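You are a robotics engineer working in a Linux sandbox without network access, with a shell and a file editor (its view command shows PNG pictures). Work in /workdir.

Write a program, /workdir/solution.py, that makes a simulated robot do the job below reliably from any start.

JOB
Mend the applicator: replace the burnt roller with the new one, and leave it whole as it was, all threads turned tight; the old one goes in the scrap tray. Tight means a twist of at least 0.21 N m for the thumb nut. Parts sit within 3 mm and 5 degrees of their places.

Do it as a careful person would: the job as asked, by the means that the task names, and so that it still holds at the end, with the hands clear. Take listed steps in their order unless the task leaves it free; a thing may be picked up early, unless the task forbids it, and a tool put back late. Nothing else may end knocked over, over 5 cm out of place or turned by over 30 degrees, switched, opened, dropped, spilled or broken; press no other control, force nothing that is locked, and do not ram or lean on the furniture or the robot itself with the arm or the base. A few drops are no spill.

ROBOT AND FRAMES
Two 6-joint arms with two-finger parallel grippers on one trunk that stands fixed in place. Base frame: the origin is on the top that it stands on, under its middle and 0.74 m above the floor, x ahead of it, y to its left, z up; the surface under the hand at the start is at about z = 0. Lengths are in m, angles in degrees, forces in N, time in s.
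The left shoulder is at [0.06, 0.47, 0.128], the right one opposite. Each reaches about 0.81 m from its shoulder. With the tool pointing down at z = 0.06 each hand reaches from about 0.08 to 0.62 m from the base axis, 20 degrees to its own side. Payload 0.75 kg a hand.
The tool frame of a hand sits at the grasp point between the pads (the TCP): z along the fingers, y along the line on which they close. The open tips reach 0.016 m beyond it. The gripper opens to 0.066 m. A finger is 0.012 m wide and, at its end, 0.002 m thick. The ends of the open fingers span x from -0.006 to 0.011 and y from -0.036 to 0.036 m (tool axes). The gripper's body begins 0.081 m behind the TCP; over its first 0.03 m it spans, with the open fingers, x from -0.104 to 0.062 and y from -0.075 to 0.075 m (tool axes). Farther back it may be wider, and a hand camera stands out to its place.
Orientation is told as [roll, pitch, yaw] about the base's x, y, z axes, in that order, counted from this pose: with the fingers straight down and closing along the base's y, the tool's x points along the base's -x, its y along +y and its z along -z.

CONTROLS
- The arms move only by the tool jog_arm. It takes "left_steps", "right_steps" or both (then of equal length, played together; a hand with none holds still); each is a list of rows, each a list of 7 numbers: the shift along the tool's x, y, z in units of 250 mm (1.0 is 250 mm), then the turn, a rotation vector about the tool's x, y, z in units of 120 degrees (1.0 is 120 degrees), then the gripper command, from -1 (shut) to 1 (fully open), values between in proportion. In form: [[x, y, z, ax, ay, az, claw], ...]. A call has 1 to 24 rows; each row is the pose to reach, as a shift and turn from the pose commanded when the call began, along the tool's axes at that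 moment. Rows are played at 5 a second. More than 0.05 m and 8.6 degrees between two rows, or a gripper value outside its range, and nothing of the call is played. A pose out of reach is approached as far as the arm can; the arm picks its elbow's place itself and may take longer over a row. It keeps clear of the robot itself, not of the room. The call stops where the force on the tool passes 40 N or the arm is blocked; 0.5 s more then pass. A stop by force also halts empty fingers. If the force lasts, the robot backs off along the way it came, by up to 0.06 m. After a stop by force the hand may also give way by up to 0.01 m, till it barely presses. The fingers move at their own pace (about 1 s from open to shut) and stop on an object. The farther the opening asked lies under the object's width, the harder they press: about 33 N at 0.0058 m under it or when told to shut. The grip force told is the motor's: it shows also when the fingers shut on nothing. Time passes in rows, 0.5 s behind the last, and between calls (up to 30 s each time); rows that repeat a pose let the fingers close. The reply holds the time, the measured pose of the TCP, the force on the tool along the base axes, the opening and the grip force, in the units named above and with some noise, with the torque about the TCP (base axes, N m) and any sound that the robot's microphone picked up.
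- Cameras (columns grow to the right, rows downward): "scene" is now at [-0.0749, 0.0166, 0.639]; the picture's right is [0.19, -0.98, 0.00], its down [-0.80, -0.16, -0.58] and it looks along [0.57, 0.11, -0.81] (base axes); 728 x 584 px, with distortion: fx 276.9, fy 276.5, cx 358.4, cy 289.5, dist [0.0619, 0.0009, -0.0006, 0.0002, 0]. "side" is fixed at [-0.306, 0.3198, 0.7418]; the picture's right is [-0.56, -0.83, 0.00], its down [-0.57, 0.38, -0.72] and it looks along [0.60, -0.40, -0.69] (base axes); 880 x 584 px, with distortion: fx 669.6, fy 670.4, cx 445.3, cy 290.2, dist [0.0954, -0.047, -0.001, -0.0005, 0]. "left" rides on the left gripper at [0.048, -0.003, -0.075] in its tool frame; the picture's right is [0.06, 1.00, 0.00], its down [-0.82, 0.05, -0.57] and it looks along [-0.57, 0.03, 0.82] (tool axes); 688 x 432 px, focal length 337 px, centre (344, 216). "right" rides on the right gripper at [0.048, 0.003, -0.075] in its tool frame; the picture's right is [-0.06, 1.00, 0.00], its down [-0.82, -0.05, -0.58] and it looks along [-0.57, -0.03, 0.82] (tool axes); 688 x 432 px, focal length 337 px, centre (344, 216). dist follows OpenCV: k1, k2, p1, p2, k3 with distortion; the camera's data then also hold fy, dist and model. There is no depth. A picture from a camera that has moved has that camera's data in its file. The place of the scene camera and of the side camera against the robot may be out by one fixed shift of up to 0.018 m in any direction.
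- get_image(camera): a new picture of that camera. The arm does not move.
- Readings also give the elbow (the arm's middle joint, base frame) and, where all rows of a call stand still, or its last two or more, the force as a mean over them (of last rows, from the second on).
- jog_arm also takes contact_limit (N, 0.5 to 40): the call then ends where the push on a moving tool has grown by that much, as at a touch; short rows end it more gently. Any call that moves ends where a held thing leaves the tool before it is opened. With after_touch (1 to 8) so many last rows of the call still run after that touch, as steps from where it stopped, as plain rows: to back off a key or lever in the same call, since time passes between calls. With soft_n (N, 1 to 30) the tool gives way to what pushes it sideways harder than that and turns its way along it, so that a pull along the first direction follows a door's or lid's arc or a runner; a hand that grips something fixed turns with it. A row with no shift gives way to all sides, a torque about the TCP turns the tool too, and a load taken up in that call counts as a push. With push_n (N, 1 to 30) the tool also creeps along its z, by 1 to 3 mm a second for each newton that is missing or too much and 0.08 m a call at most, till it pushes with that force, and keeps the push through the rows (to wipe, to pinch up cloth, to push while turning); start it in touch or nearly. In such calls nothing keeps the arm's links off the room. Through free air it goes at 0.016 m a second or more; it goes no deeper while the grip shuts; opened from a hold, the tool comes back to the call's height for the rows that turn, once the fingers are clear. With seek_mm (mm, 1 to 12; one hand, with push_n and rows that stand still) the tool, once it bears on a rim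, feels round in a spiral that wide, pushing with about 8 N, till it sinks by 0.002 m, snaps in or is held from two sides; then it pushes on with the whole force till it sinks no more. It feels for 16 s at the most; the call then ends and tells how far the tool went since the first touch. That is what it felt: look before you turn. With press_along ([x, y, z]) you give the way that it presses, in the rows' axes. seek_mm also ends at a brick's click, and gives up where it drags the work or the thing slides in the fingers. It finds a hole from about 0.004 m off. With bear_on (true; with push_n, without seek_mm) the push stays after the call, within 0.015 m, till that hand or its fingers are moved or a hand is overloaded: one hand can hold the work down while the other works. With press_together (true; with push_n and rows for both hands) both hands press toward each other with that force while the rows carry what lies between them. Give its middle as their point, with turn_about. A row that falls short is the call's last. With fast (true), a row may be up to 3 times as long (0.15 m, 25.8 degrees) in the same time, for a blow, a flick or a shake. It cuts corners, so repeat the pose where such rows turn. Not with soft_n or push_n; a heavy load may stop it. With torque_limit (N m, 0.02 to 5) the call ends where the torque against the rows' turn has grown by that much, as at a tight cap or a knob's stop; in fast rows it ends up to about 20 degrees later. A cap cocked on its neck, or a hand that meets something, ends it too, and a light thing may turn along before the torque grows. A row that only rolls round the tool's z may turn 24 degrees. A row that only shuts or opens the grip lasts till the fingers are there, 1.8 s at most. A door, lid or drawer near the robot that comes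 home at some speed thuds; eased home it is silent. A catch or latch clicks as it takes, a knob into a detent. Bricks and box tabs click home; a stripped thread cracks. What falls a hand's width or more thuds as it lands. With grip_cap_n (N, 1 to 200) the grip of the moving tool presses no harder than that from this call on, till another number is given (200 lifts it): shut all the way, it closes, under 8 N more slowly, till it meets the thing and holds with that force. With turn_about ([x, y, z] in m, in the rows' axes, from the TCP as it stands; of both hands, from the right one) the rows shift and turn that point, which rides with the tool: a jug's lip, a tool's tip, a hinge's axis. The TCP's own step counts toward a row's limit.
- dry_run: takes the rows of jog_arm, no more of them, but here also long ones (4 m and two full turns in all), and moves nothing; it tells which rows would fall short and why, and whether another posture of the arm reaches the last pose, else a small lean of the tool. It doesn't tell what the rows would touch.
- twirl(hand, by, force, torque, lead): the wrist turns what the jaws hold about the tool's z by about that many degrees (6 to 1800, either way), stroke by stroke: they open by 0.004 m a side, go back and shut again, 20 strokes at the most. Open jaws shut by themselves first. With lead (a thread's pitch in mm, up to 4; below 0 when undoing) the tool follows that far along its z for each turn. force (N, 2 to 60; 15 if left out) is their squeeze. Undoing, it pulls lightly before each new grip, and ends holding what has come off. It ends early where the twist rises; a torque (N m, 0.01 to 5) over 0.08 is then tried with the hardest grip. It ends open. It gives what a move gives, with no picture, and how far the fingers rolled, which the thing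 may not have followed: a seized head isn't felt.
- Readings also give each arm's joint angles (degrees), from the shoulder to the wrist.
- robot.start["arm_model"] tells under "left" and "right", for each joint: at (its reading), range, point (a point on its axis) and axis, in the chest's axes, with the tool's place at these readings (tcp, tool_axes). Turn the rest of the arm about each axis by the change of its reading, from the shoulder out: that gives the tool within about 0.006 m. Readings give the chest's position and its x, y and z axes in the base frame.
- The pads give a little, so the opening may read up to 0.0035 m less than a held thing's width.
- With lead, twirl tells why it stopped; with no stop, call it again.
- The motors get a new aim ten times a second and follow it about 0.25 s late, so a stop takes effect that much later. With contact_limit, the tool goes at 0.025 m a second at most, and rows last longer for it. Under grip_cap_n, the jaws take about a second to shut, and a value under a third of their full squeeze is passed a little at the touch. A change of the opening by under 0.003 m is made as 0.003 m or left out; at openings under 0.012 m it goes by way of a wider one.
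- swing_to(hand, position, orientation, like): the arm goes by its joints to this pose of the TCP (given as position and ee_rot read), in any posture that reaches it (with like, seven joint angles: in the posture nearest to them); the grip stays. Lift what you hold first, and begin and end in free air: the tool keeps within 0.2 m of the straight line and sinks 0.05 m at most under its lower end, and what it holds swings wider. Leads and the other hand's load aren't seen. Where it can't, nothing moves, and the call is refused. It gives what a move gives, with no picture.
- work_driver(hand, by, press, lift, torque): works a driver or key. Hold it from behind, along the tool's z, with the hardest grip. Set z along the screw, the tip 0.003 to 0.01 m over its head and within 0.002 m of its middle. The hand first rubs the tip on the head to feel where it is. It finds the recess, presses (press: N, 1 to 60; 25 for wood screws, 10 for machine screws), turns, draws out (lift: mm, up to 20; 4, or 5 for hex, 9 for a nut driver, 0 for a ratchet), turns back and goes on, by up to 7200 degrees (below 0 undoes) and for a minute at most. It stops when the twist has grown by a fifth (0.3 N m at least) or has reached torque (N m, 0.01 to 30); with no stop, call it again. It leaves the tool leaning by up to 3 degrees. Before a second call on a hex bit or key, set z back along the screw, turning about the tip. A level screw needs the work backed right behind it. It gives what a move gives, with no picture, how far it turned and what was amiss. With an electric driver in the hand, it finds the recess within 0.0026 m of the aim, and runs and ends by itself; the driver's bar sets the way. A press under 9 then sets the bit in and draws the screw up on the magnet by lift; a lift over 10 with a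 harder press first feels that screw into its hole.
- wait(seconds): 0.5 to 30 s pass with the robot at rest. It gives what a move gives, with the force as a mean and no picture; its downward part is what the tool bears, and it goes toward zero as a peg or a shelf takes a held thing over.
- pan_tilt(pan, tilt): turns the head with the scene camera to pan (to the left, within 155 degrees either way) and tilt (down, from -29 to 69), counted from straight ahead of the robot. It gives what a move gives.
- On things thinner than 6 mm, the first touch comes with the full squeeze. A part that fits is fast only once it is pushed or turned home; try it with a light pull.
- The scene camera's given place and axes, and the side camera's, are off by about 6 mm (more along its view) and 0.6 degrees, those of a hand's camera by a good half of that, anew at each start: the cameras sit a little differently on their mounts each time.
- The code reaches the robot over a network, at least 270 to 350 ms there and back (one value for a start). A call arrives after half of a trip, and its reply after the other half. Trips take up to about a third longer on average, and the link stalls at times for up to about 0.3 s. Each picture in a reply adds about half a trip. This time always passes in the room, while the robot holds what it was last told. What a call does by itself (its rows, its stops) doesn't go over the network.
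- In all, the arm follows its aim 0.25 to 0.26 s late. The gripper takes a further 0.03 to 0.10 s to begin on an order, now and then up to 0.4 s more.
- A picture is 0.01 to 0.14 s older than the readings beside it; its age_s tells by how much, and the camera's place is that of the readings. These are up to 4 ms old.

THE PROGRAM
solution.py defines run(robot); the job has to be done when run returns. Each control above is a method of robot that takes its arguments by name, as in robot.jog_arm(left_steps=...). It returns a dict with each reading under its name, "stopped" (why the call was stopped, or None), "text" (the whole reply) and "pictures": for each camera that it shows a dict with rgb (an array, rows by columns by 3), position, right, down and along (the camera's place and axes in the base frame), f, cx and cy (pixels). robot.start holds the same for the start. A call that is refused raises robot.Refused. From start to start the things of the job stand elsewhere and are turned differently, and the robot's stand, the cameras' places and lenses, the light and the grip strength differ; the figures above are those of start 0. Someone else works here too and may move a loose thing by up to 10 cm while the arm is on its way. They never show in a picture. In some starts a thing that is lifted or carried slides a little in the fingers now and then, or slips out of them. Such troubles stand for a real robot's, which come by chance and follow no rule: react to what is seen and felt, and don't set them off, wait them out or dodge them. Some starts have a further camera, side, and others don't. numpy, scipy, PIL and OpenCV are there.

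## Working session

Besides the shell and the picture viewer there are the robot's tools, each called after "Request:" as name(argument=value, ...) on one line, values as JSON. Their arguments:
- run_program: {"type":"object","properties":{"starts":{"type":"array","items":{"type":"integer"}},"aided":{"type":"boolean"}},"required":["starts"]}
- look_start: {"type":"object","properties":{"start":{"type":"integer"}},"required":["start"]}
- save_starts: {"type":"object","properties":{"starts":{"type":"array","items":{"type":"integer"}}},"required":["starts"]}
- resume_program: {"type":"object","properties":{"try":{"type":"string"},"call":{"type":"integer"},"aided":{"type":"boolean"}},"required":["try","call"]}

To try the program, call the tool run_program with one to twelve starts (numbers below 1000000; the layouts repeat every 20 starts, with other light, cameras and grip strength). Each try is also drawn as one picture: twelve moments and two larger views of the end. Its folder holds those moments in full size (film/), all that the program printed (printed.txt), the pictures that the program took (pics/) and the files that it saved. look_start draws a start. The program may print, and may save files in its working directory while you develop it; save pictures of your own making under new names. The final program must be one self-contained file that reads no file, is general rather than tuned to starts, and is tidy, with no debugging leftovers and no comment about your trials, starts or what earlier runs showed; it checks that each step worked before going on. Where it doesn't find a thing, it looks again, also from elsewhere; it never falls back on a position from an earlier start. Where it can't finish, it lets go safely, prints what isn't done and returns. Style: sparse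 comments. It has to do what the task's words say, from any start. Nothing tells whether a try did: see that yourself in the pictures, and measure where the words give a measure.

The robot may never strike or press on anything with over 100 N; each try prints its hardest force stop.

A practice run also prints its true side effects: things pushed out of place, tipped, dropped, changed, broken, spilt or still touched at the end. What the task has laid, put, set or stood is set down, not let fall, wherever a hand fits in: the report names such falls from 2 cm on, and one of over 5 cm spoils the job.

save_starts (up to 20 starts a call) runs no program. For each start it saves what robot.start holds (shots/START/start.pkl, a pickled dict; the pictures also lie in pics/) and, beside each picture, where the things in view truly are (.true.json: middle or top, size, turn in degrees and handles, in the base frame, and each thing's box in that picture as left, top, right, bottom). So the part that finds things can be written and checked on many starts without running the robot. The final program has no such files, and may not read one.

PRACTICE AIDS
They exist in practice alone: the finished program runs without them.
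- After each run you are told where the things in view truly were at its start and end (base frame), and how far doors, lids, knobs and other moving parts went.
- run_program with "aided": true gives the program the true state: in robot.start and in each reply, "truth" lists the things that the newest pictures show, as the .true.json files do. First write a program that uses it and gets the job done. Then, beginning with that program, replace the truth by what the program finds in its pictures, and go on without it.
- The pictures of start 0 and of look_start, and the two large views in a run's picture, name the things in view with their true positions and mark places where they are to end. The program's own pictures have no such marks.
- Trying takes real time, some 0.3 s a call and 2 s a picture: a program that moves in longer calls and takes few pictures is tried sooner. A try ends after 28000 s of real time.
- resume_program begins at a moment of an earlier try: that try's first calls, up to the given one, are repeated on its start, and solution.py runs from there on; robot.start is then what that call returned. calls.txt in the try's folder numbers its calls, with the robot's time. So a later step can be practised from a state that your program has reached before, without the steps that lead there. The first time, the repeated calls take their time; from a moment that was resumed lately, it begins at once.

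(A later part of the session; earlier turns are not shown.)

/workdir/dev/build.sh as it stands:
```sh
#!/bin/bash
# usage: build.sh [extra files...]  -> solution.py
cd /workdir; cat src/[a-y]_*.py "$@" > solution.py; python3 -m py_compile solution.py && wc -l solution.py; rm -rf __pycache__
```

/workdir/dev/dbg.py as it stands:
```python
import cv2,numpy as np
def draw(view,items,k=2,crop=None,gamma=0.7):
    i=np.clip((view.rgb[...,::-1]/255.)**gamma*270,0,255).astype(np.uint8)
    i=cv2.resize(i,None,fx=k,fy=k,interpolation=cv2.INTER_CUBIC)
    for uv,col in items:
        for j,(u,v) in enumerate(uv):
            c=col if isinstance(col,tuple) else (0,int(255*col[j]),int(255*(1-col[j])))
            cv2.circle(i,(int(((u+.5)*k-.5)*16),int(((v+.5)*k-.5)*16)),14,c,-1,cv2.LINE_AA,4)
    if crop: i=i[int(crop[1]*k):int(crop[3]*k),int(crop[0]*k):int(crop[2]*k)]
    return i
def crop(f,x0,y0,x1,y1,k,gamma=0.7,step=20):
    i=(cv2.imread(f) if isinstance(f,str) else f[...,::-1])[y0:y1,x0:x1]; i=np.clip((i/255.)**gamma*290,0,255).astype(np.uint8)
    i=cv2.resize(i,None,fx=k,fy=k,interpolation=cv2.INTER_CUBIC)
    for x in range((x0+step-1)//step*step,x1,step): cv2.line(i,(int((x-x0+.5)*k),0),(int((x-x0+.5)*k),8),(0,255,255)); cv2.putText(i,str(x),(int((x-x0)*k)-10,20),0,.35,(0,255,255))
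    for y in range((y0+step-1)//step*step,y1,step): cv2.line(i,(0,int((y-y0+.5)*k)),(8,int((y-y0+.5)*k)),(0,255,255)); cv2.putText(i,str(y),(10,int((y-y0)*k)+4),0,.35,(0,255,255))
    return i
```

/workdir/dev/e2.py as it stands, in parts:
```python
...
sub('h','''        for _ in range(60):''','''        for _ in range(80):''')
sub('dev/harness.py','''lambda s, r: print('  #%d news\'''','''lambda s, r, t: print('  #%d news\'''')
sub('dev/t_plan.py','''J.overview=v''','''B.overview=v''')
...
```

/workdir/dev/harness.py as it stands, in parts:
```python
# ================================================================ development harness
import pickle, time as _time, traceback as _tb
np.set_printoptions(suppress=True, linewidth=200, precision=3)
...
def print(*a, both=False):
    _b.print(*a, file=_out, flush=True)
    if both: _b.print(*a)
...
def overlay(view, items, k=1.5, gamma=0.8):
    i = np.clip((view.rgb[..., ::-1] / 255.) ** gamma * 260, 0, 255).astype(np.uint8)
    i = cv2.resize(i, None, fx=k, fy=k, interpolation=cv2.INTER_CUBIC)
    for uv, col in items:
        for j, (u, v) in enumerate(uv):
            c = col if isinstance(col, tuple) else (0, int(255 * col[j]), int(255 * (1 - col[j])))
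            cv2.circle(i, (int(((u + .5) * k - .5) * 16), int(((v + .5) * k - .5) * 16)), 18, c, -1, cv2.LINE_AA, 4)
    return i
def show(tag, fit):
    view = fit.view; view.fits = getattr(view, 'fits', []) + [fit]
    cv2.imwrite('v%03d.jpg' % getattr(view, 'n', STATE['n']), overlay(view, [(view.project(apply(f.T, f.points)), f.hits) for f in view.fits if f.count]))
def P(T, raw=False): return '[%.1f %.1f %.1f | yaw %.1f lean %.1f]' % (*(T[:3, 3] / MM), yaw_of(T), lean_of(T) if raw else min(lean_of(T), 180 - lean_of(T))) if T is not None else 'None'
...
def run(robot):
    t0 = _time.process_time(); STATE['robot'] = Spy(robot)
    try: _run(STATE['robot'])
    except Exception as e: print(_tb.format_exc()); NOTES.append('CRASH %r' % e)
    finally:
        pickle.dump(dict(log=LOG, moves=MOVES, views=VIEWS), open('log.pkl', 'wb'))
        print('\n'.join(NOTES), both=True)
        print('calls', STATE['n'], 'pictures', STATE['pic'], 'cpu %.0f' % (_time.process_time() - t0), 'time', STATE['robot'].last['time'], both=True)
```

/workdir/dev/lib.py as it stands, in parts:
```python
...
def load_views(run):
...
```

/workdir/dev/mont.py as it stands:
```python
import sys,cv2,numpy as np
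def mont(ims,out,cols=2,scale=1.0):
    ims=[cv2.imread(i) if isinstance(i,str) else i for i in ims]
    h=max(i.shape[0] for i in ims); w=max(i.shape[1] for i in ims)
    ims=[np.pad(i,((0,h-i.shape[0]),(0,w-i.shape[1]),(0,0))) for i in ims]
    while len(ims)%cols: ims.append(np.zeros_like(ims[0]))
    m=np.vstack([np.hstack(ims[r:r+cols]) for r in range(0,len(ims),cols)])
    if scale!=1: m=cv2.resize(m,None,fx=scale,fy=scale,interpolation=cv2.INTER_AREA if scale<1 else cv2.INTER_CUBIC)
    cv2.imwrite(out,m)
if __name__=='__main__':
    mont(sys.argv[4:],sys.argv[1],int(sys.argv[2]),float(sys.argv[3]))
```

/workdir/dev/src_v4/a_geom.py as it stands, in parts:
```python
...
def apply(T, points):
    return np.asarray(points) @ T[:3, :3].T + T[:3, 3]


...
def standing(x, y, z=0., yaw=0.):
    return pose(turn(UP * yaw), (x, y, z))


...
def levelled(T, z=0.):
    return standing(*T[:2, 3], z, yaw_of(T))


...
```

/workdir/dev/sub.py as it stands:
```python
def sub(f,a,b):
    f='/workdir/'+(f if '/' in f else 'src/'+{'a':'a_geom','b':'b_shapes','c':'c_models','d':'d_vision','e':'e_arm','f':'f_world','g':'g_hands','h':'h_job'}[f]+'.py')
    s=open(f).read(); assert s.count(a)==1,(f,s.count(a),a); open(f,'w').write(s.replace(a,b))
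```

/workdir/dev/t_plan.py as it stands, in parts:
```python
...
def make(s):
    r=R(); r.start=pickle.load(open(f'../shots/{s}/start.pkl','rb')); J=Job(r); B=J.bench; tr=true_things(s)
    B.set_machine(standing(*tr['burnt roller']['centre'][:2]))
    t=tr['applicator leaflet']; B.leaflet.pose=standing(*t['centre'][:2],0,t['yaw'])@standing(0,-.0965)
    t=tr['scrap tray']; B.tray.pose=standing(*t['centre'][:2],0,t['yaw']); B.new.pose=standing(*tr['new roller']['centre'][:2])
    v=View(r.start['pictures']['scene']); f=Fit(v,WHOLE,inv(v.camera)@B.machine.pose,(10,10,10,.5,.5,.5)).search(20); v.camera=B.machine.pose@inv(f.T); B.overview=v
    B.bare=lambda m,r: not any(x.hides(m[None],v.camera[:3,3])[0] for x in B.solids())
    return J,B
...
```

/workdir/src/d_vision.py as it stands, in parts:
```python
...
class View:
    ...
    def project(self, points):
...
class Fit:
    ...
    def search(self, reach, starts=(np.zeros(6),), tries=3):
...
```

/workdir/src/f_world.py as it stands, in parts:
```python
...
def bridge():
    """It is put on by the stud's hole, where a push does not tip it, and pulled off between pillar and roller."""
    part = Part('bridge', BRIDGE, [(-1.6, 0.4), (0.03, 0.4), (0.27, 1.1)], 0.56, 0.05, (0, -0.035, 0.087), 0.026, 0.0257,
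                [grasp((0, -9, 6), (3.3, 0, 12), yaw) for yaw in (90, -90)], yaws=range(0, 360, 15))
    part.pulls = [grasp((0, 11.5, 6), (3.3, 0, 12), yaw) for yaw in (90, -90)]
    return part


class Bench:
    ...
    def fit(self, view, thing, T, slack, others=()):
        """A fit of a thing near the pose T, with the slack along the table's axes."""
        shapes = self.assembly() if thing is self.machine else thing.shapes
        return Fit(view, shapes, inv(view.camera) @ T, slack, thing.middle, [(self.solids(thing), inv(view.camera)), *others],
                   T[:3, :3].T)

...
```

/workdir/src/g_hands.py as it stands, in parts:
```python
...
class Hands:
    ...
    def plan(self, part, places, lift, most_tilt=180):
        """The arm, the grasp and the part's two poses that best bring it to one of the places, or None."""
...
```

Request:
run_program(starts=[40002,30005,1000,1003,1004,1005,1008,1009], aided=true)

```text
start 40002: the simulator could not run this start; take another

start 30005: the program ran to its end; ended at 911 s after 407 calls; force stops 0; side effects: none; picture: runs/023_start30005/film.png
truly, at the start (base frame, m): new roller middle [0.223, -0.028, 0.026], turned 75.0 degrees; bearing bridge middle [0.33, 0.025, 0.093], turned -90.0 degrees; thumb nut middle [0.33, 0.014, 0.109], turned -90.0 degrees; burnt roller middle [0.33, 0.06, 0.06], turned -90.0 degrees; scrap tray top [0.327, 0.338, 0.004], turned -75.0 degrees; scrap tray middle [0.327, 0.338, 0.015], turned -75.0 degrees; applicator leaflet middle [0.623, 0.088, 0.133], turned -82.0 degrees
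truly, at the end (base frame, m): new roller middle [0.33, 0.06, 0.06], turned 15.0 degrees; bearing bridge middle [0.33, 0.025, 0.093], turned -90.0 degrees; thumb nut middle [0.33, 0.014, 0.109], turned 138.0 degrees; burnt roller middle [0.329, 0.335, 0.022], turned -102.0 degrees; scrap tray top [0.327, 0.338, 0.004], turned -75.0 degrees; scrap tray middle [0.327, 0.338, 0.015], turned -75.0 degrees
drops {('burnt roller', True): 166}
DROP #128 burnt roller at [354.7 141.6 172.6 | yaw 107.4 lean 0.7]
!! #129 Trouble in follow: the burnt roller slipped from the fingers
!! #176 Trouble in spot: the new roller is not where it was
calls 407 pictures 62 cpu 140 time 910.4

start 1000: the simulator could not run this start; take another

start 1003: the simulator could not run this start; take another

start 1004: the program ran to its end; ended at 924 s after 408 calls; force stops 0; side effects: none; picture: runs/023_start1004/film.png
truly, at the start (base frame, m): new roller middle [0.384, -0.148, 0.026], turned 155.0 degrees; bearing bridge middle [0.28, -0.025, 0.093], turned -90.0 degrees; thumb nut middle [0.28, -0.036, 0.109], turned -90.0 degrees; burnt roller middle [0.28, 0.01, 0.06], turned -90.0 degrees; scrap tray top [0.167, 0.286, 0.004], turned -117.0 degrees; applicator leaflet middle [0.593, -0.004, 0.133], turned -97.0 degrees; scrap tray middle [0.167, 0.286, 0.015], turned -117.0 degrees
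truly, at the end (base frame, m): 
drops {('new roller', False): 183, ('thumb nut', True): 19}
DROP #79 thumb nut at [273.7 -32.1 145.3 | yaw -89.5 lean 0.4]
!! #80 Trouble in follow: the thumb nut slipped from the fingers
DROP #196 new roller at [358.3 -99.4 174.7 | yaw -126.7 lean 8.9]
!! #197 Trouble in follow: the new roller slipped from the fingers
!! #272 Trouble in spot: the bridge is not where it was
calls 408 pictures 66 cpu 150 time 922.8

start 1005: the program ran to its end; ended at 864 s after 382 calls; force stops 0; side effects: none; picture: runs/023_start1005/film.png
truly, at the start (base frame, m): new roller middle [0.223, -0.028, 0.026], turned 75.0 degrees; bearing bridge middle [0.33, 0.025, 0.093], turned -90.0 degrees; thumb nut middle [0.33, 0.014, 0.109], turned -90.0 degrees; burnt roller middle [0.33, 0.06, 0.06], turned -90.0 degrees; scrap tray top [0.327, 0.338, 0.004], turned -75.0 degrees; scrap tray middle [0.327, 0.338, 0.015], turned -75.0 degrees; applicator leaflet middle [0.623, 0.088, 0.133], turned -82.0 degrees
truly, at the end (base frame, m): new roller middle [0.33, 0.06, 0.06], turned 83.0 degrees; bearing bridge middle [0.33, 0.025, 0.093], turned -90.0 degrees; thumb nut middle [0.33, 0.014, 0.109], turned 96.0 degrees; burnt roller middle [0.328, 0.338, 0.03], turned 2.0 degrees; scrap tray top [0.327, 0.338, 0.004], turned -75.0 degrees; scrap tray middle [0.327, 0.338, 0.015], turned -75.0 degrees
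drops {('new roller', False): 95, ('thumb nut', False): 159}
!! #147 Trouble in follow: the new roller slipped from the fingers
DROP #261 thumb nut at [231.1 98.3 128.5 | yaw 105.0 lean 0.4]
!! #262 Trouble in follow: the thumb nut slipped from the fingers
calls 382 pictures 62 cpu 143 time 864.0

start 1008: the program ran to its end; ended at 818 s after 358 calls; force stops 0; side effects: none; picture: runs/023_start1008/film.png
truly, at the start (base frame, m): new roller middle [0.209, -0.2, 0.026], turned 129.0 degrees; bearing bridge middle [0.28, -0.075, 0.093], turned -90.0 degrees; thumb nut middle [0.28, -0.086, 0.109], turned -90.0 degrees; burnt roller middle [0.28, -0.04, 0.06], turned -90.0 degrees; scrap tray top [0.255, 0.204, 0.004], turned -77.0 degrees; applicator leaflet middle [0.539, 0.036, 0.133], turned -70.0 degrees; scrap tray middle [0.255, 0.204, 0.015], turned -77.0 degrees
truly, at the end (base frame, m): new roller middle [0.28, -0.04, 0.06], turned 164.0 degrees; bearing bridge middle [0.28, -0.075, 0.093], turned -90.0 degrees; thumb nut middle [0.28, -0.086, 0.109], turned 13.0 degrees; burnt roller middle [0.255, 0.199, 0.03], turned -46.0 degrees; scrap tray top [0.255, 0.204, 0.004], turned -77.0 degrees; scrap tray middle [0.255, 0.204, 0.015], turned -77.0 degrees
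drops {('bridge', False): 47, ('new roller', False): 117}
!! #150 Trouble in spot: the new roller is not where it was
DROP #221 bridge at [256.4 -337.3 70.9 | yaw -120.7 lean 0.5]
!! #222 Trouble in follow: the bridge slipped from the fingers
calls 358 pictures 56 cpu 133 time 817.0

start 1009: the program did not end by itself; ended at 412 s after 188 calls; force stops 0; side effects: none; picture: runs/023_start1009/film.png
truly, at the start (base frame, m): new roller middle [0.339, 0.062, 0.026], turned 139.0 degrees; bearing bridge middle [0.23, -0.075, 0.093], turned -90.0 degrees; thumb nut middle [0.23, -0.086, 0.109], turned -90.0 degrees; burnt roller middle [0.23, -0.04, 0.06], turned -90.0 degrees; scrap tray top [0.32, 0.237, 0.004], turned -119.0 degrees; scrap tray middle [0.32, 0.237, 0.015], turned -119.0 degrees; applicator leaflet middle [0.542, 0.085, 0.133], turned -94.0 degrees
truly, at the end (base frame, m): new roller middle [0.339, 0.062, 0.026], turned 139.0 degrees; bearing bridge middle [0.267, -0.301, 0.006], turned -121.0 degrees; thumb nut middle [0.147, -0.24, 0.01], turned -153.0 degrees; burnt roller middle [0.324, 0.234, 0.03], turned -59.0 degrees; scrap tray top [0.32, 0.236, 0.004], turned -119.0 degrees; scrap tray middle [0.32, 0.236, 0.015], turned -119.0 degrees; applicator leaflet middle [0.542, 0.085, 0.133], turned -94.0 degrees
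```

```bash
cd /workdir; ls runs/023*; tail -5 runs/023_start1009/printed.txt; tail -8 runs/023_start1009/detail.txt | cut -c1-200; tail -3 runs/023_start1009/calls.txt | cut -c1-200; for r in 40002 1000 1003; do echo $r; tail -3 runs/023_start$r/detail.txt | cut -c1-200; cat runs/023_start$r/printed.txt; done 2>&1; grep "^== " runs/023_start1008/detail.txt | head -40; dmesg 2>/dev/null | tail -5; free -m
```

```text
runs/023_start1000:
detail.txt
pics
printed.txt
solution.py
v005.jpg
v007.jpg
v009.jpg
v011.jpg
v014.jpg
v076.jpg
v080.jpg
v093.jpg
v096.jpg
v112.jpg
v116.jpg
v122.jpg
v124.jpg
v133.jpg
v136.jpg
v142.jpg
v144.jpg
v153.jpg
v157.jpg
v159.jpg
v161.jpg
v164.jpg
v170.jpg
v172.jpg
v174.jpg
v183.jpg
v188.jpg
v196.jpg
v199.jpg
v204.jpg
v206.jpg
v213.jpg
v215.jpg
v246.jpg
v251.jpg
v253.jpg
v260.jpg

runs/023_start1003:
detail.txt
pics
printed.txt
solution.py
v005.jpg
v007.jpg
v009.jpg
v011.jpg
v014.jpg
v068.jpg
v072.jpg
v078.jpg
v080.jpg
v090.jpg
v093.jpg
v099.jpg
v101.jpg
v111.jpg
v115.jpg
v117.jpg
v119.jpg
v122.jpg
v128.jpg
v130.jpg
v132.jpg
v141.jpg
v146.jpg
v148.jpg
v155.jpg
v164.jpg
v167.jpg
v171.jpg
v176.jpg
v178.jpg
v185.jpg
v188.jpg
v205.jpg
v208.jpg
v213.jpg
v215.jpg
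v227.jpg
v230.jpg
v235.jpg
v237.jpg
v249.jpg
v252.jpg

runs/023_start1004:
calls.txt
detail.txt
film
film.png
log.pkl
pics
printed.txt
solution.py
v005.jpg
v007.jpg
v009.jpg
v011.jpg
v014.jpg
v070.jpg
v074.jpg
v087.jpg
v090.jpg
v108.jpg
v112.jpg
v118.jpg
v120.jpg
v130.jpg
v133.jpg
v139.jpg
v141.jpg
v150.jpg
v154.jpg
v156.jpg
v158.jpg
v161.jpg
v167.jpg
v169.jpg
v171.jpg
v181.jpg
v186.jpg
v188.jpg
v195.jpg
v204.jpg
v210.jpg
v216.jpg
v219.jpg
v224.jpg
v226.jpg
v233.jpg
v235.jpg
v265.jpg
v270.jpg
v278.jpg
v281.jpg
v286.jpg
v288.jpg
v295.jpg
v297.jpg
v315.jpg
v320.jpg
v322.jpg
v329.jpg
v331.jpg
v342.jpg
v345.jpg
v398.jpg

runs/023_start1005:
calls.txt
detail.txt
film
film.png
log.pkl
pics
printed.txt
solution.py
v005.jpg
v007.jpg
v009.jpg
v011.jpg
v014.jpg
v066.jpg
v069.jpg
v075.jpg
v077.jpg
v087.jpg
v090.jpg
v096.jpg
v098.jpg
v108.jpg
v113.jpg
v119.jpg
v121.jpg
v123.jpg
v134.jpg
v139.jpg
v141.jpg
v154.jpg
v156.jpg
v158.jpg
v161.jpg
v164.jpg
v169.jpg
v171.jpg
v178.jpg
v180.jpg
v212.jpg
v217.jpg
v219.jpg
v226.jpg
v228.jpg
v246.jpg
v251.jpg
v253.jpg
v260.jpg
v269.jpg
v272.jpg
v277.jpg
v279.jpg
v286.jpg
v288.jpg
v301.jpg
v305.jpg
v358.jpg
v373.jpg
v378.jpg
v381.jpg

runs/023_start1008:
calls.txt
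detail.txt
film
film.png
log.pkl
pics
printed.txt
solution.py
v005.jpg
v007.jpg
v009.jpg
v011.jpg
v014.jpg
v070.jpg
v074.jpg
v080.jpg
v082.jpg
v092.jpg
v095.jpg
v101.jpg
v103.jpg
v112.jpg
v116.jpg
v118.jpg
v120.jpg
v123.jpg
v129.jpg
v131.jpg
v133.jpg
v143.jpg
v148.jpg
v156.jpg
v159.jpg
v164.jpg
v166.jpg
v173.jpg
v175.jpg
v208.jpg
v213.jpg
v215.jpg
v229.jpg
v232.jpg
v237.jpg
v239.jpg
v246.jpg
v248.jpg
v265.jpg
v270.jpg
v272.jpg
v279.jpg
v281.jpg
v295.jpg
v298.jpg
v349.jpg

runs/023_start1009:
calls.txt
detail.txt
film
film.png
pics
printed.txt
solution.py
v005.jpg
v007.jpg
v009.jpg
v011.jpg
v014.jpg
v066.jpg
v070.jpg
v083.jpg
v086.jpg
v100.jpg
v104.jpg
v110.jpg
v112.jpg
v121.jpg
v124.jpg
v137.jpg
v140.jpg
v146.jpg
v148.jpg
v158.jpg
v162.jpg
v164.jpg
v166.jpg
v169.jpg
v175.jpg
v177.jpg
v179.jpg

runs/023_start30005:
calls.txt
detail.txt
film
film.png
log.pkl
pics
printed.txt
solution.py
v005.jpg
v007.jpg
v009.jpg
v011.jpg
v014.jpg
v072.jpg
v075.jpg
v081.jpg
v083.jpg
v094.jpg
v097.jpg
v103.jpg
v105.jpg
v116.jpg
v121.jpg
v127.jpg
v136.jpg
v139.jpg
v144.jpg
v146.jpg
v153.jpg
v155.jpg
v157.jpg
v169.jpg
v174.jpg
v181.jpg
v183.jpg
v185.jpg
v188.jpg
v192.jpg
v197.jpg
v199.jpg
v206.jpg
v208.jpg
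v238.jpg
v243.jpg
v245.jpg
v252.jpg
v254.jpg
v280.jpg
v285.jpg
v287.jpg
v294.jpg
v296.jpg
v317.jpg
v321.jpg
v385.jpg
v398.jpg
v403.jpg
v406.jpg

runs/023_start40002:
detail.txt
pics
printed.txt
solution.py
v005.jpg
v007.jpg
v009.jpg
v011.jpg
v014.jpg
v072.jpg
v076.jpg
v082.jpg
v084.jpg
v093.jpg
v096.jpg
v102.jpg
v104.jpg
v114.jpg
v118.jpg
v120.jpg
v122.jpg
v125.jpg
v131.jpg
v133.jpg
v135.jpg
v145.jpg
v156.jpg
v159.jpg
v164.jpg
v166.jpg
v173.jpg
v175.jpg
v212.jpg
v217.jpg
v219.jpg
v226.jpg
v228.jpg
v249.jpg
   #181 left to [330.7 229.5 49.7 | yaw 134.8 lean 9.0] miss [-0.1  0.7  0.2 -0.2 -0.3 -0.1] F [2.5, -1.1, 3.2] w 34.7
   #182 left to [330.7 229.5 47.7 | yaw 134.8 lean 9.0] miss [ 0.1  0.4  0.3 -0.  -0.1  0. ] F [-9.7, 10.1, -2.0] w 34.7
   #183 left to [330.7 229.5 45.7 | yaw 134.8 lean 9.0] miss [-0.1 -0.2  0.3 -0.  -0.2  0. ] F [3.8, -0.8, 2.2] w 34.7
   #184 left to [330.7 229.5 43.8 | yaw 134.8 lean 9.0] miss [ 0.1 -0.   1.  -0.  -0.2  0. ] F [2.1, -0.5, 2.4] w 34.7
   #185 left to [330.7 229.5 41.7 | yaw 134.8 lean 9.0] miss [ 0.3 -0.6  1.7 -0.2 -0.4  0. ] F [1.5, -0.2, 6.1] w 34.7
   #186 left to [330.7 229.5 39.7 | yaw 134.8 lean 9.0] miss [ 1.1 -0.8  3.6 -0.3 -0.5  0. ] F [1.9, -2.2, 12.7] w 34.7
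  #186 lower ends 1.6 above
== #186 t=408 let_go left
186 408.2 s jog_arm
187 410.0 s jog_arm
188 412.2 s jog_arm
40002
== #249 t=476 mount thumb nut
== #249 t=476 fetch thumb nut
   #250 right to [150.0 -279.9 260.0 | yaw -135.0 lean 0.0] miss [-0.1  1.1  3.6  0.4 -0.1  0.1] F [5.3, 8.2, 6.1] w 45.6
1000
   #259 right to [76.9 -154.9 79.4 | yaw -120.0 lean 0.3] miss [ 0.9  0.9 -2.3 -0.3 -0.2 -0.1] F [1.2, 2.5, -11.4] w 25.6
  #260 hold bridge q 0.88 n 234 x [ 0.8  0.  -0.6 -0.  -0.5 -0.5]  in tool [-5.   0.1 17.9] [ 0.01  -0.001 -1.   ] true [0.081, -0.142] z [0.058, 0.07] yaw -121.0 tilt 0 is [80.2 -149.8 59.3 | yaw -29
   #261 right to [249.2 -86.2 150.1 | yaw -89.8 lean 0.1] miss [ 0.8  0.2 -0.7 -0.2 -0.  -0.1] F [-7.4, -12.0, -5.8] w 25.6
1003
== #252 t=540 mount new roller
== #252 t=540 fetch new roller
   #253 right to [149.8 -280.1 260.0 | yaw -135.0 lean 0.0] miss [ -5.7  -9.9 -11.7   1.9  -1.5   0.3] F [4.7, 4.6, 1.9] w 66.0
== #0 t=0 survey 
== #5 t=9 unscrew 
== #70 t=176 park thumb nut
== #70 t=176 take right thumb nut
== #80 t=197 set_down right
== #89 t=212 let_go right
== #92 t=216 park bridge
== #92 t=216 take right bridge
== #101 t=232 set_down right
== #109 t=246 let_go right
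== #112 t=250 scrap 
== #112 t=250 fetch burnt roller
== #114 t=254 take left burnt roller
== #131 t=291 set_down left
== #140 t=305 let_go left
== #143 t=308 mount new roller
== #143 t=308 fetch new roller
== #145 t=312 take right new roller
== #150 t=321 recover 
== #151 t=324 search new roller
== #153 t=326 look_for new roller
== #156 t=331 look_for new roller
== #159 t=338 mount new roller
== #159 t=338 fetch new roller
== #161 t=344 take right new roller
== #205 t=410 let_go right
== #208 t=414 mount bridge
== #208 t=414 fetch bridge
== #210 t=420 take right bridge
== #222 t=444 recover 
== #224 t=449 search bridge
== #226 t=452 look_for bridge
== #229 t=458 look_for bridge
== #232 t=466 mount bridge
== #232 t=466 fetch bridge
== #234 t=473 take right bridge
== #262 t=525 let_go right
== #265 t=530 mount thumb nut
== #265 t=530 fetch thumb nut
== #267 t=535 take right thumb nut
               total        used        free      shared  buff/cache   available
Mem:            3984         362        3573          13         274        3621
Swap:              0           0           0
```

```bash
cd /workdir/dev; python3 - <<'E'
from sub import sub
sub('dev/harness.py','''    view = fit.view; view.fits = getattr(view, 'fits', []) + [fit]
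    cv2.imwrite('v%03d.jpg' % getattr(view, 'n', STATE['n']), overlay(view, [(view.project(apply(f.T, f.points)), f.hits) for f in view.fits if f.count]))''',
'''    view = fit.view; view.fits = getattr(view, 'fits', []) + [(view.project(apply(fit.T, fit.points)), fit.hits)]
    cv2.imwrite('v%03d.jpg' % getattr(view, 'n', STATE['n']), overlay(view, view.fits))''')
sub('dev/harness.py','''STATE['robot'].last['time'], both=True)''','''STATE['robot'].last['time'], 'MB', resource.getrusage(0).ru_maxrss // 1000, 'sys %.0f' % resource.getrusage(0).ru_stime, both=True)''')
sub('dev/harness.py','''import pickle, time''','''import resource, pickle, time''')
E
cat > t_cpu.py <<'E'
from lib import *
import time,resource,cProfile,pstats
from t_plan import make
J,B=make(8)
v=[v for v in load_views('023_start1008') if v.name=='scene'][1]
class R: pass
def work():
    f=B.fit(v,B.machine,B.machine.pose,(20,20,12,.5,.5,2)).search(30)
    B.nut.seated=B.bridge.seated=False; B.nut.pose=standing(.1,-.2); B.bridge.pose=standing(.25,-.3)
    J.plan(B.old,[levelled(B.tray.pose, 0.004) @ standing(0, 0, 0, yaw) @ lie for lie, yaws in B.old.lies for yaw in yaws],.065,25)
t=time.process_time(); cProfile.run('work()','/tmp/p'); print(time.process_time()-t, resource.getrusage(0).ru_maxrss//1000)
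pstats.Stats('/tmp/p').sort_stats('cumtime').print_stats(8)
E
python3 t_cpu.py | grep -v "^$" | cut -c1-150; env | grep -i thread; cat /sys/fs/cgroup/memory.max /sys/fs/cgroup/memory.events /sys/fs/cgroup/cpu.max 2>/dev/null; ps aux --sort=-%cpu | head -5 | cut -c1-200
```

```text
1.9688014749999998 582
Sun Jan  3 10:03:43 2027    /tmp/p
         1614869 function calls (1614628 primitive calls) in 1.968 seconds
   Ordered by: cumulative time
   List reduced from 228 to 8 due to restriction <8>
   ncalls  tottime  percall  cumtime  percall filename:lineno(function)
        1    0.000    0.000    1.968    1.968 {built-in method builtins.exec}
        1    0.000    0.000    1.967    1.967 <string>:1(<module>)
        1    0.000    0.000    1.967    1.967 /workdir/dev/t_cpu.py:7(work)
        1    0.001    0.001    1.625    1.625 /workdir/src/g_hands.py:267(plan)
       18    0.023    0.001    1.624    0.090 /workdir/src/g_hands.py:261(easiest)
     7776    0.008    0.000    1.595    0.000 /workdir/src/g_hands.py:250(effort)
      923    0.012    0.000    1.103    0.001 /workdir/src/e_arm.py:111(angles)
      782    0.066    0.000    1.074    0.001 /workdir/src/e_arm.py:31(solve)
USER       PID %CPU %MEM    VSZ   RSS TTY      STAT START   TIME COMMAND
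root        51  1.0  0.0      0     0 ?        S    01:29   5:38 [kswapd0]
root         1  0.5  0.3  66368 14224 ?        S<Ll 01:29   2:44 /process_api --firecracker-init --addr 0.0.0.0:2024 --max-ws-buffer-size 32768 --block-local-connections --log-vsock-port 5002 --contro
root     11670  0.3  0.0      0     0 ?        I    09:55   0:01 [kdamond.0]
```

```bash
cd /workdir; dev/build.sh dev/harness.py; df -h /workdir | tail -1; du -sh runs; grep -n "#25[0-3]\|#24[0-9]" runs/023_start1003/detail.txt | cut -c1-200
```

```text
1783 solution.py
/dev/vda        252G  4.4G   77G   6% /
2.0G	runs
239:   #240 right to [294.5 -206.9 47.7 | yaw -120.2 lean 0.5] miss [11.9 11.8 -4.7  2.1 -1.9 -0.2] F [2.3, 1.7, 5.7] w 55.4
240:   #241 right to [294.5 -206.9 35.7 | yaw -120.2 lean 0.5] miss [12.9 13.9  4.2  3.2 -2.6 -0.2] F [2.2, 1.9, 3.2] w 55.4
241:   #242 right grip w 0.0 F 25.5 at [317.4 -181.3 39.6 | yaw -120.3 lean 6.6]
242:!! #242 Trouble in take: the fingers missed the new roller
244:== #242 t=517 recover 
245:   #244 right to [328.1 -169.2 90.5 | yaw -120.2 lean 9.5] miss [ 6.3  6.3 -0.8  2.  -1.9 -0.1] F [0.0, -0.6, -8.3] w 45.1
246:== #244 t=521 search new roller
247:   #245 right to [149.8 -280.1 260.0 | yaw -135.0 lean 0.0] miss [ -8.2  -8.2 -16.6   1.9  -1.7   0.5] F [4.9, 8.2, 4.9] w 45.1
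248:  #246 news []
249:== #246 t=525 look_for new roller
250:   #248 right to [280.1 -223.6 190.0 | yaw -131.8 lean 0.0] miss [-2.4  0.3 -6.4  1.8 -1.3  0.2] F [-8.3, -6.9, -4.0] w 66.0
251:  #249 find new roller q 0.57 n 131 x [ 0.1  0.4 -1.9 -0.3  0.   0. ] [294.5 -209.9 -1.9 | yaw 0.0 lean 0.3] [ 295. -210.   24.] true [0.291, -0.207] z [0.0, 0.052] yaw 119.0 tilt 0
252:== #249 t=532 look_for new roller
253:   #251 right to [281.1 -224.6 100.0 | yaw -132.0 lean 0.0] miss [ 8.1  9.1 -5.1  1.6 -1.  -0.1] F [0.2, 2.0, 6.1] w 66.0
254:  #252 find new roller q 0.56 n 195 x [ 1.  -0.3 -0.8 -0.3  0.  -0. ] [293.8 -208.4 -0.8 | yaw -0.0 lean 0.3] [ 294. -208.   25.] true [0.291, -0.207] z [0.0, 0.052] yaw 119.0 tilt 0
255:== #252 t=540 mount new roller
256:== #252 t=540 fetch new roller
257:   #253 right to [149.8 -280.1 260.0 | yaw -135.0 lean 0.0] miss [ -5.7  -9.9 -11.7   1.9  -1.5   0.3] F [4.7, 4.6, 1.9] w 66.0
```

Request:
run_program(starts=[40002,1000,1003,1009,1010,1011,1012,1013], aided=true)

```text
start 40002: the program ran to its end; ended at 877 s after 573 calls; force stops 0; side effects: fresh roller is still touched; picture: runs/024_start40002/film.png
truly, at the start (base frame, m): new roller middle [0.325, -0.265, 0.026], turned 16.0 degrees; bearing bridge middle [0.28, -0.025, 0.093], turned -90.0 degrees; thumb nut middle [0.28, -0.036, 0.109], turned -90.0 degrees; burnt roller middle [0.28, 0.01, 0.06], turned -90.0 degrees; scrap tray top [0.159, 0.186, 0.004], turned -124.0 degrees; scrap tray middle [0.159, 0.186, 0.015], turned -124.0 degrees; applicator leaflet middle [0.567, 0.093, 0.133], turned -91.0 degrees
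truly, at the end (base frame, m): new roller middle [0.142, -0.288, 0.246], turned 19.0 degrees; bearing bridge middle [0.192, -0.302, 0.006], turned -151.0 degrees; thumb nut middle [0.163, -0.181, 0.01], turned 0.0 degrees; burnt roller middle [0.161, 0.18, 0.03], turned -79.0 degrees; scrap tray top [0.16, 0.186, 0.004], turned -124.0 degrees; scrap tray middle [0.16, 0.186, 0.015], turned -124.0 degrees
drops {('new roller', False): 186}
DROP #158 new roller at [337.9 -169.9 170.8 | yaw -134.5 lean 9.1]
!! #159 Trouble in follow: the new roller slipped from the fingers
!! #173 Trouble in spot: the new roller is not where it was
!! #201 Trouble in lower: the right hand does not reach [ 0.14 -0.1   0.05]
!! #222 Trouble in lower: the right hand does not reach [ 0.14 -0.1   0.05]
!! #244 Trouble in lower: the right hand does not reach [ 0.14 -0.1   0.05]
!! #266 Trouble in lower: the right hand does not reach [ 0.14 -0.1   0.05]
!! #288 Trouble in lower: the right hand does not reach [ 0.14 -0.1   0.05]
!! #310 Trouble in lower: the right hand does not reach [ 0.14 -0.1   0.05]
!! #332 Trouble in lower: the right hand does not reach [ 0.14 -0.1   0.05]
!! #354 Trouble in lower: the right hand does not reach [ 0.14 -0.1   0.05]
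!! #376 Trouble in lower: the right hand does not reach [ 0.14 -0.1   0.05]
!! #398 Trouble in lower: the right hand does not reach [ 0.14 -0.1   0.05]
!! #421 Trouble in lower: the right hand does not reach [ 0.14 -0.1   0.04]
!! #444 Trouble in lower: the right hand does not reach [ 0.14 -0.1   0.04]
!! #467 Trouble in lower: the right hand does not reach [ 0.14 -0.09  0.04]
!! #490 Trouble in lower: the right hand does not reach [ 0.14 -0.09  0.04]
!! #513 Trouble in lower: the right hand does not reach [ 0.14 -0.09  0.04]
!! #536 Trouble in lower: the right hand does not reach [ 0.14 -0.09  0.04]
!! #559 Trouble in lower: the right hand does not reach [ 0.14 -0.09  0.04]
!! #571 Trouble in lower: the right hand does not reach [ 0.14 -0.1   0.05]
calls 573 pictures 70 cpu 50 time 876.4 MB 371 sys 1

start 1000: the program ran to its end; ended at 768 s after 390 calls; force stops 0; side effects: none; picture: runs/024_start1000/film.png
truly, at the start (base frame, m): new roller middle [0.334, -0.236, 0.026], turned 151.0 degrees; bearing bridge middle [0.28, -0.075, 0.093], turned -90.0 degrees; thumb nut middle [0.28, -0.086, 0.109], turned -90.0 degrees; burnt roller middle [0.28, -0.04, 0.06], turned -90.0 degrees; scrap tray top [0.153, 0.215, 0.004], turned -104.0 degrees; applicator leaflet middle [0.5, 0.078, 0.133], turned -79.0 degrees; scrap tray middle [0.153, 0.215, 0.015], turned -104.0 degrees
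truly, at the end (base frame, m): new roller middle [0.28, -0.04, 0.06], turned -144.0 degrees; bearing bridge middle [0.28, -0.075, 0.093], turned -90.0 degrees; thumb nut middle [0.28, -0.086, 0.109], turned -178.0 degrees; burnt roller middle [0.151, 0.21, 0.03], turned -74.0 degrees; scrap tray top [0.153, 0.214, 0.004], turned -104.0 degrees; scrap tray middle [0.153, 0.214, 0.015], turned -104.0 degrees; applicator leaflet middle [0.5, 0.078, 0.133], turned -79.0 degrees
drops {('new roller', False): 63, ('thumb nut', True): 53}
DROP #85 thumb nut at [277.3 -90.8 150.2 | yaw -90.1 lean 0.8]
!! #86 Trouble in follow: the thumb nut slipped from the fingers
DROP #198 new roller at [332.0 -237.8 90.5 | yaw -149.6 lean 0.9]
!! #199 Trouble in follow: the new roller slipped from the fingers
calls 390 pictures 55 cpu 39 time 767.0 MB 382 sys 1

start 1003: the program ran to its end; ended at 802 s after 413 calls; force stops 0; side effects: none; picture: runs/024_start1003/film.png
truly, at the start (base frame, m): new roller middle [0.298, -0.224, 0.026], turned -58.0 degrees; bearing bridge middle [0.18, -0.075, 0.093], turned -90.0 degrees; thumb nut middle [0.18, -0.086, 0.109], turned -90.0 degrees; burnt roller middle [0.18, -0.04, 0.06], turned -90.0 degrees; scrap tray top [0.228, 0.222, 0.004], turned -122.0 degrees; applicator leaflet middle [0.472, -0.036, 0.133], turned -92.0 degrees; scrap tray middle [0.228, 0.222, 0.015], turned -122.0 degrees
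truly, at the end (base frame, m): new roller middle [0.18, -0.04, 0.06], turned 89.0 degrees; bearing bridge middle [0.18, -0.075, 0.093], turned -90.0 degrees; thumb nut middle [0.18, -0.086, 0.109], turned 161.0 degrees; burnt roller middle [0.231, 0.217, 0.03], turned -63.0 degrees; scrap tray top [0.228, 0.222, 0.004], turned -123.0 degrees; scrap tray middle [0.228, 0.222, 0.015], turned -123.0 degrees; applicator leaflet middle [0.472, -0.036, 0.133], turned -92.0 degrees
drops {('new roller', False): 89, ('bridge', False): 108}
DROP #156 new roller at [301.3 -224.0 151.5 | yaw -135.1 lean 0.7]
!! #157 Trouble in follow: the new roller slipped from the fingers
DROP #265 bridge at [210.4 -273.6 115.7 | yaw -136.3 lean 0.4]
!! #266 Trouble in follow: the bridge slipped from the fingers
calls 413 pictures 65 cpu 49 time 800.9 MB 409 sys 1

start 1009: the program ran to its end; ended at 826 s after 405 calls; force stops 0; side effects: none; picture: runs/024_start1009/film.png
truly, at the start (base frame, m): new roller middle [0.339, 0.062, 0.026], turned 139.0 degrees; bearing bridge middle [0.23, -0.075, 0.093], turned -90.0 degrees; thumb nut middle [0.23, -0.086, 0.109], turned -90.0 degrees; burnt roller middle [0.23, -0.04, 0.06], turned -90.0 degrees; scrap tray top [0.32, 0.237, 0.004], turned -119.0 degrees; scrap tray middle [0.32, 0.237, 0.015], turned -119.0 degrees; applicator leaflet middle [0.542, 0.085, 0.133], turned -94.0 degrees
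truly, at the end (base frame, m): new roller middle [0.23, -0.04, 0.06], turned 111.0 degrees; bearing bridge middle [0.23, -0.075, 0.093], turned -90.0 degrees; thumb nut middle [0.23, -0.086, 0.109], turned -117.0 degrees; burnt roller middle [0.323, 0.233, 0.03], turned -59.0 degrees; scrap tray top [0.32, 0.236, 0.004], turned -119.0 degrees; scrap tray middle [0.32, 0.236, 0.015], turned -119.0 degrees
drops {('bridge', True): 36, ('thumb nut', True): 16}
DROP #75 thumb nut at [224.9 -83.7 143.8 | yaw -90.2 lean 0.1]
!! #76 Trouble in follow: the thumb nut slipped from the fingers
DROP #131 bridge at [224.8 -58.4 134.4 | yaw -90.2 lean 0.2]
!! #132 Trouble in follow: the bridge slipped from the fingers
!! #205 Trouble in follow: the new roller slipped from the fingers
calls 405 pictures 58 cpu 42 time 825.2 MB 415 sys 1

start 1010: the program ran to its end; ended at 723 s after 368 calls; force stops 0; side effects: none; picture: runs/024_start1010/film.png
truly, at the start (base frame, m): new roller middle [0.097, -0.004, 0.026], turned 153.0 degrees; bearing bridge middle [0.28, -0.025, 0.093], turned -90.0 degrees; thumb nut middle [0.28, -0.036, 0.109], turned -90.0 degrees; burnt roller middle [0.28, 0.01, 0.06], turned -90.0 degrees; scrap tray top [0.34, 0.311, 0.004], turned -77.0 degrees; scrap tray middle [0.34, 0.311, 0.015], turned -77.0 degrees; applicator leaflet middle [0.562, 0.008, 0.133], turned -86.0 degrees
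truly, at the end (base frame, m): new roller middle [0.28, 0.01, 0.06], turned -150.0 degrees; bearing bridge middle [0.28, -0.025, 0.093], turned -90.0 degrees; thumb nut middle [0.28, -0.036, 0.109], turned 11.0 degrees; burnt roller middle [0.345, 0.309, 0.03], turned -32.0 degrees; scrap tray top [0.34, 0.311, 0.004], turned -77.0 degrees; scrap tray middle [0.34, 0.311, 0.015], turned -77.0 degrees
drops {('thumb nut', False): 70, ('bridge', False): 48}
DROP #204 bridge at [288.2 -271.7 71.8 | yaw -119.6 lean 0.3]
!! #205 Trouble in follow: the bridge slipped from the fingers
DROP #262 thumb nut at [169.3 -181.0 84.6 | yaw -104.3 lean 0.4]
!! #263 Trouble in follow: the thumb nut slipped from the fingers
calls 368 pictures 56 cpu 41 time 722.7 MB 411 sys 1

start 1011: the program ran to its end; ended at 864 s after 432 calls; force stops 0; side effects: none; picture: runs/024_start1011/film.png
truly, at the start (base frame, m): new roller middle [0.349, -0.231, 0.026], turned -160.0 degrees; bearing bridge middle [0.23, -0.075, 0.093], turned -90.0 degrees; thumb nut middle [0.23, -0.086, 0.109], turned -90.0 degrees; burnt roller middle [0.23, -0.04, 0.06], turned -90.0 degrees; scrap tray top [0.206, 0.249, 0.004], turned -76.0 degrees; applicator leaflet middle [0.469, 0.041, 0.133], turned -95.0 degrees; scrap tray middle [0.206, 0.249, 0.015], turned -76.0 degrees
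truly, at the end (base frame, m): new roller middle [0.23, -0.04, 0.06], turned -147.0 degrees; bearing bridge middle [0.23, -0.075, 0.093], turned -90.0 degrees; thumb nut middle [0.23, -0.086, 0.109], turned -17.0 degrees; burnt roller middle [0.205, 0.243, 0.03], turned -123.0 degrees; scrap tray top [0.206, 0.249, 0.004], turned -76.0 degrees; scrap tray middle [0.206, 0.249, 0.015], turned -76.0 degrees; applicator leaflet middle [0.498, 0.048, 0.133], turned -89.0 degrees
drops {('burnt roller', True): 177, ('thumb nut', False): 80}
DROP #130 burnt roller at [239.4 78.1 187.6 | yaw 112.5 lean 5.8]
!! #131 Trouble in follow: the burnt roller slipped from the fingers
!! #166 Trouble in scrap: the right hand does not reach the scrap tray
DROP #332 thumb nut at [158.5 -195.6 102.1 | yaw -110.7 lean 0.4]
!! #333 Trouble in follow: the thumb nut slipped from the fingers
calls 432 pictures 70 cpu 58 time 863.5 MB 415 sys 1

start 1012: the program ran to its end; ended at 3068 s after 1101 calls; force stops 0; side effects: none; picture: runs/024_start1012/film.png
truly, at the start (base frame, m): new roller middle [0.124, -0.061, 0.026], turned 85.0 degrees; bearing bridge middle [0.28, -0.075, 0.093], turned -90.0 degrees; thumb nut middle [0.28, -0.086, 0.109], turned -90.0 degrees; burnt roller middle [0.28, -0.04, 0.06], turned -90.0 degrees; scrap tray top [0.285, 0.223, 0.004], turned -98.0 degrees; applicator leaflet middle [0.545, 0.016, 0.133], turned -97.0 degrees; scrap tray middle [0.285, 0.223, 0.015], turned -98.0 degrees
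truly, at the end (base frame, m): new roller middle [0.124, -0.061, 0.026], turned 85.0 degrees; bearing bridge middle [0.185, -0.109, 0.013], turned -115.0 degrees; thumb nut middle [0.206, -0.242, 0.01], turned 122.0 degrees; burnt roller middle [0.28, -0.04, 0.06], turned -90.0 degrees; scrap tray top [0.285, 0.223, 0.004], turned -98.0 degrees; scrap tray middle [0.285, 0.223, 0.015], turned -98.0 degrees
drops {('burnt roller', True): 92, ('bridge', True): 157}
DROP #102 bridge at [151.9 -116.8 118.7 | yaw -106.5 lean 0.5]
!! #103 Trouble in follow: the bridge slipped from the fingers
!! #188 Trouble in search: the bridge was not found
!! #257 Trouble in search: the bridge was not found
!! #323 Trouble in search: the bridge was not found
!! #389 Trouble in search: the bridge was not found
!! #455 Trouble in search: the bridge was not found
!! #521 Trouble in search: the bridge was not found
!! #584 Trouble in search: the bridge was not found
!! #643 Trouble in search: the bridge was not found
!! #709 Trouble in search: the bridge was not found
!! #775 Trouble in search: the bridge was not found
!! #838 Trouble in search: the bridge was not found
!! #904 Trouble in search: the bridge was not found
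!! #967 Trouble in search: the bridge was not found
!! #1033 Trouble in search: the bridge was not found
!! #1099 Trouble in search: the bridge was not found
calls 1101 pictures 330 cpu 1229 time 3068.2 MB 393 sys 4

start 1013: the program ran to its end; ended at 819 s after 368 calls; force stops 0; side effects: none; picture: runs/024_start1013/film.png
truly, at the start (base frame, m): new roller middle [0.038, -0.13, 0.026], turned 144.0 degrees; bearing bridge middle [0.28, -0.075, 0.093], turned -90.0 degrees; thumb nut middle [0.28, -0.086, 0.109], turned -90.0 degrees; burnt roller middle [0.28, -0.04, 0.06], turned -90.0 degrees; scrap tray top [0.356, 0.253, 0.004], turned -67.0 degrees; scrap tray middle [0.356, 0.253, 0.015], turned -67.0 degrees; applicator leaflet middle [0.559, -0.139, 0.133], turned -83.0 degrees
truly, at the end (base frame, m): new roller middle [0.038, -0.13, 0.026], turned 144.0 degrees; bearing bridge middle [0.317, -0.303, 0.006], turned -121.0 degrees; thumb nut middle [0.198, -0.241, 0.01], turned -16.0 degrees; burnt roller middle [0.356, 0.252, 0.03], turned -37.0 degrees; scrap tray top [0.356, 0.253, 0.004], turned -67.0 degrees; scrap tray middle [0.356, 0.253, 0.015], turned -67.0 degrees
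drops {('new roller', False): 200, ('burnt roller', True): 68}
DROP #130 burnt roller at [286.3 -40.1 123.7 | yaw 104.8 lean 10.1]
!! #131 Trouble in follow: the burnt roller slipped from the fingers
!! #168 Trouble in spot: the new roller is not where it was
!! #182 Trouble in spot: the new roller is not where it was
!! #196 Trouble in spot: the new roller is not where it was
!! #210 Trouble in spot: the new roller is not where it was
!! #224 Trouble in spot: the new roller is not where it was
!! #238 Trouble in spot: the new roller is not where it was
!! #252 Trouble in spot: the new roller is not where it was
!! #266 Trouble in spot: the new roller is not where it was
!! #280 Trouble in spot: the new roller is not where it was
!! #294 Trouble in spot: the new roller is not where it was
!! #308 Trouble in spot: the new roller is not where it was
!! #322 Trouble in spot: the new roller is not where it was
!! #336 Trouble in spot: the new roller is not where it was
!! #350 Trouble in spot: the new roller is not where it was
!! #366 Trouble in spot: the new roller is not where it was
calls 368 pictures 100 cpu 118 time 818.7 MB 334 sys 1
```

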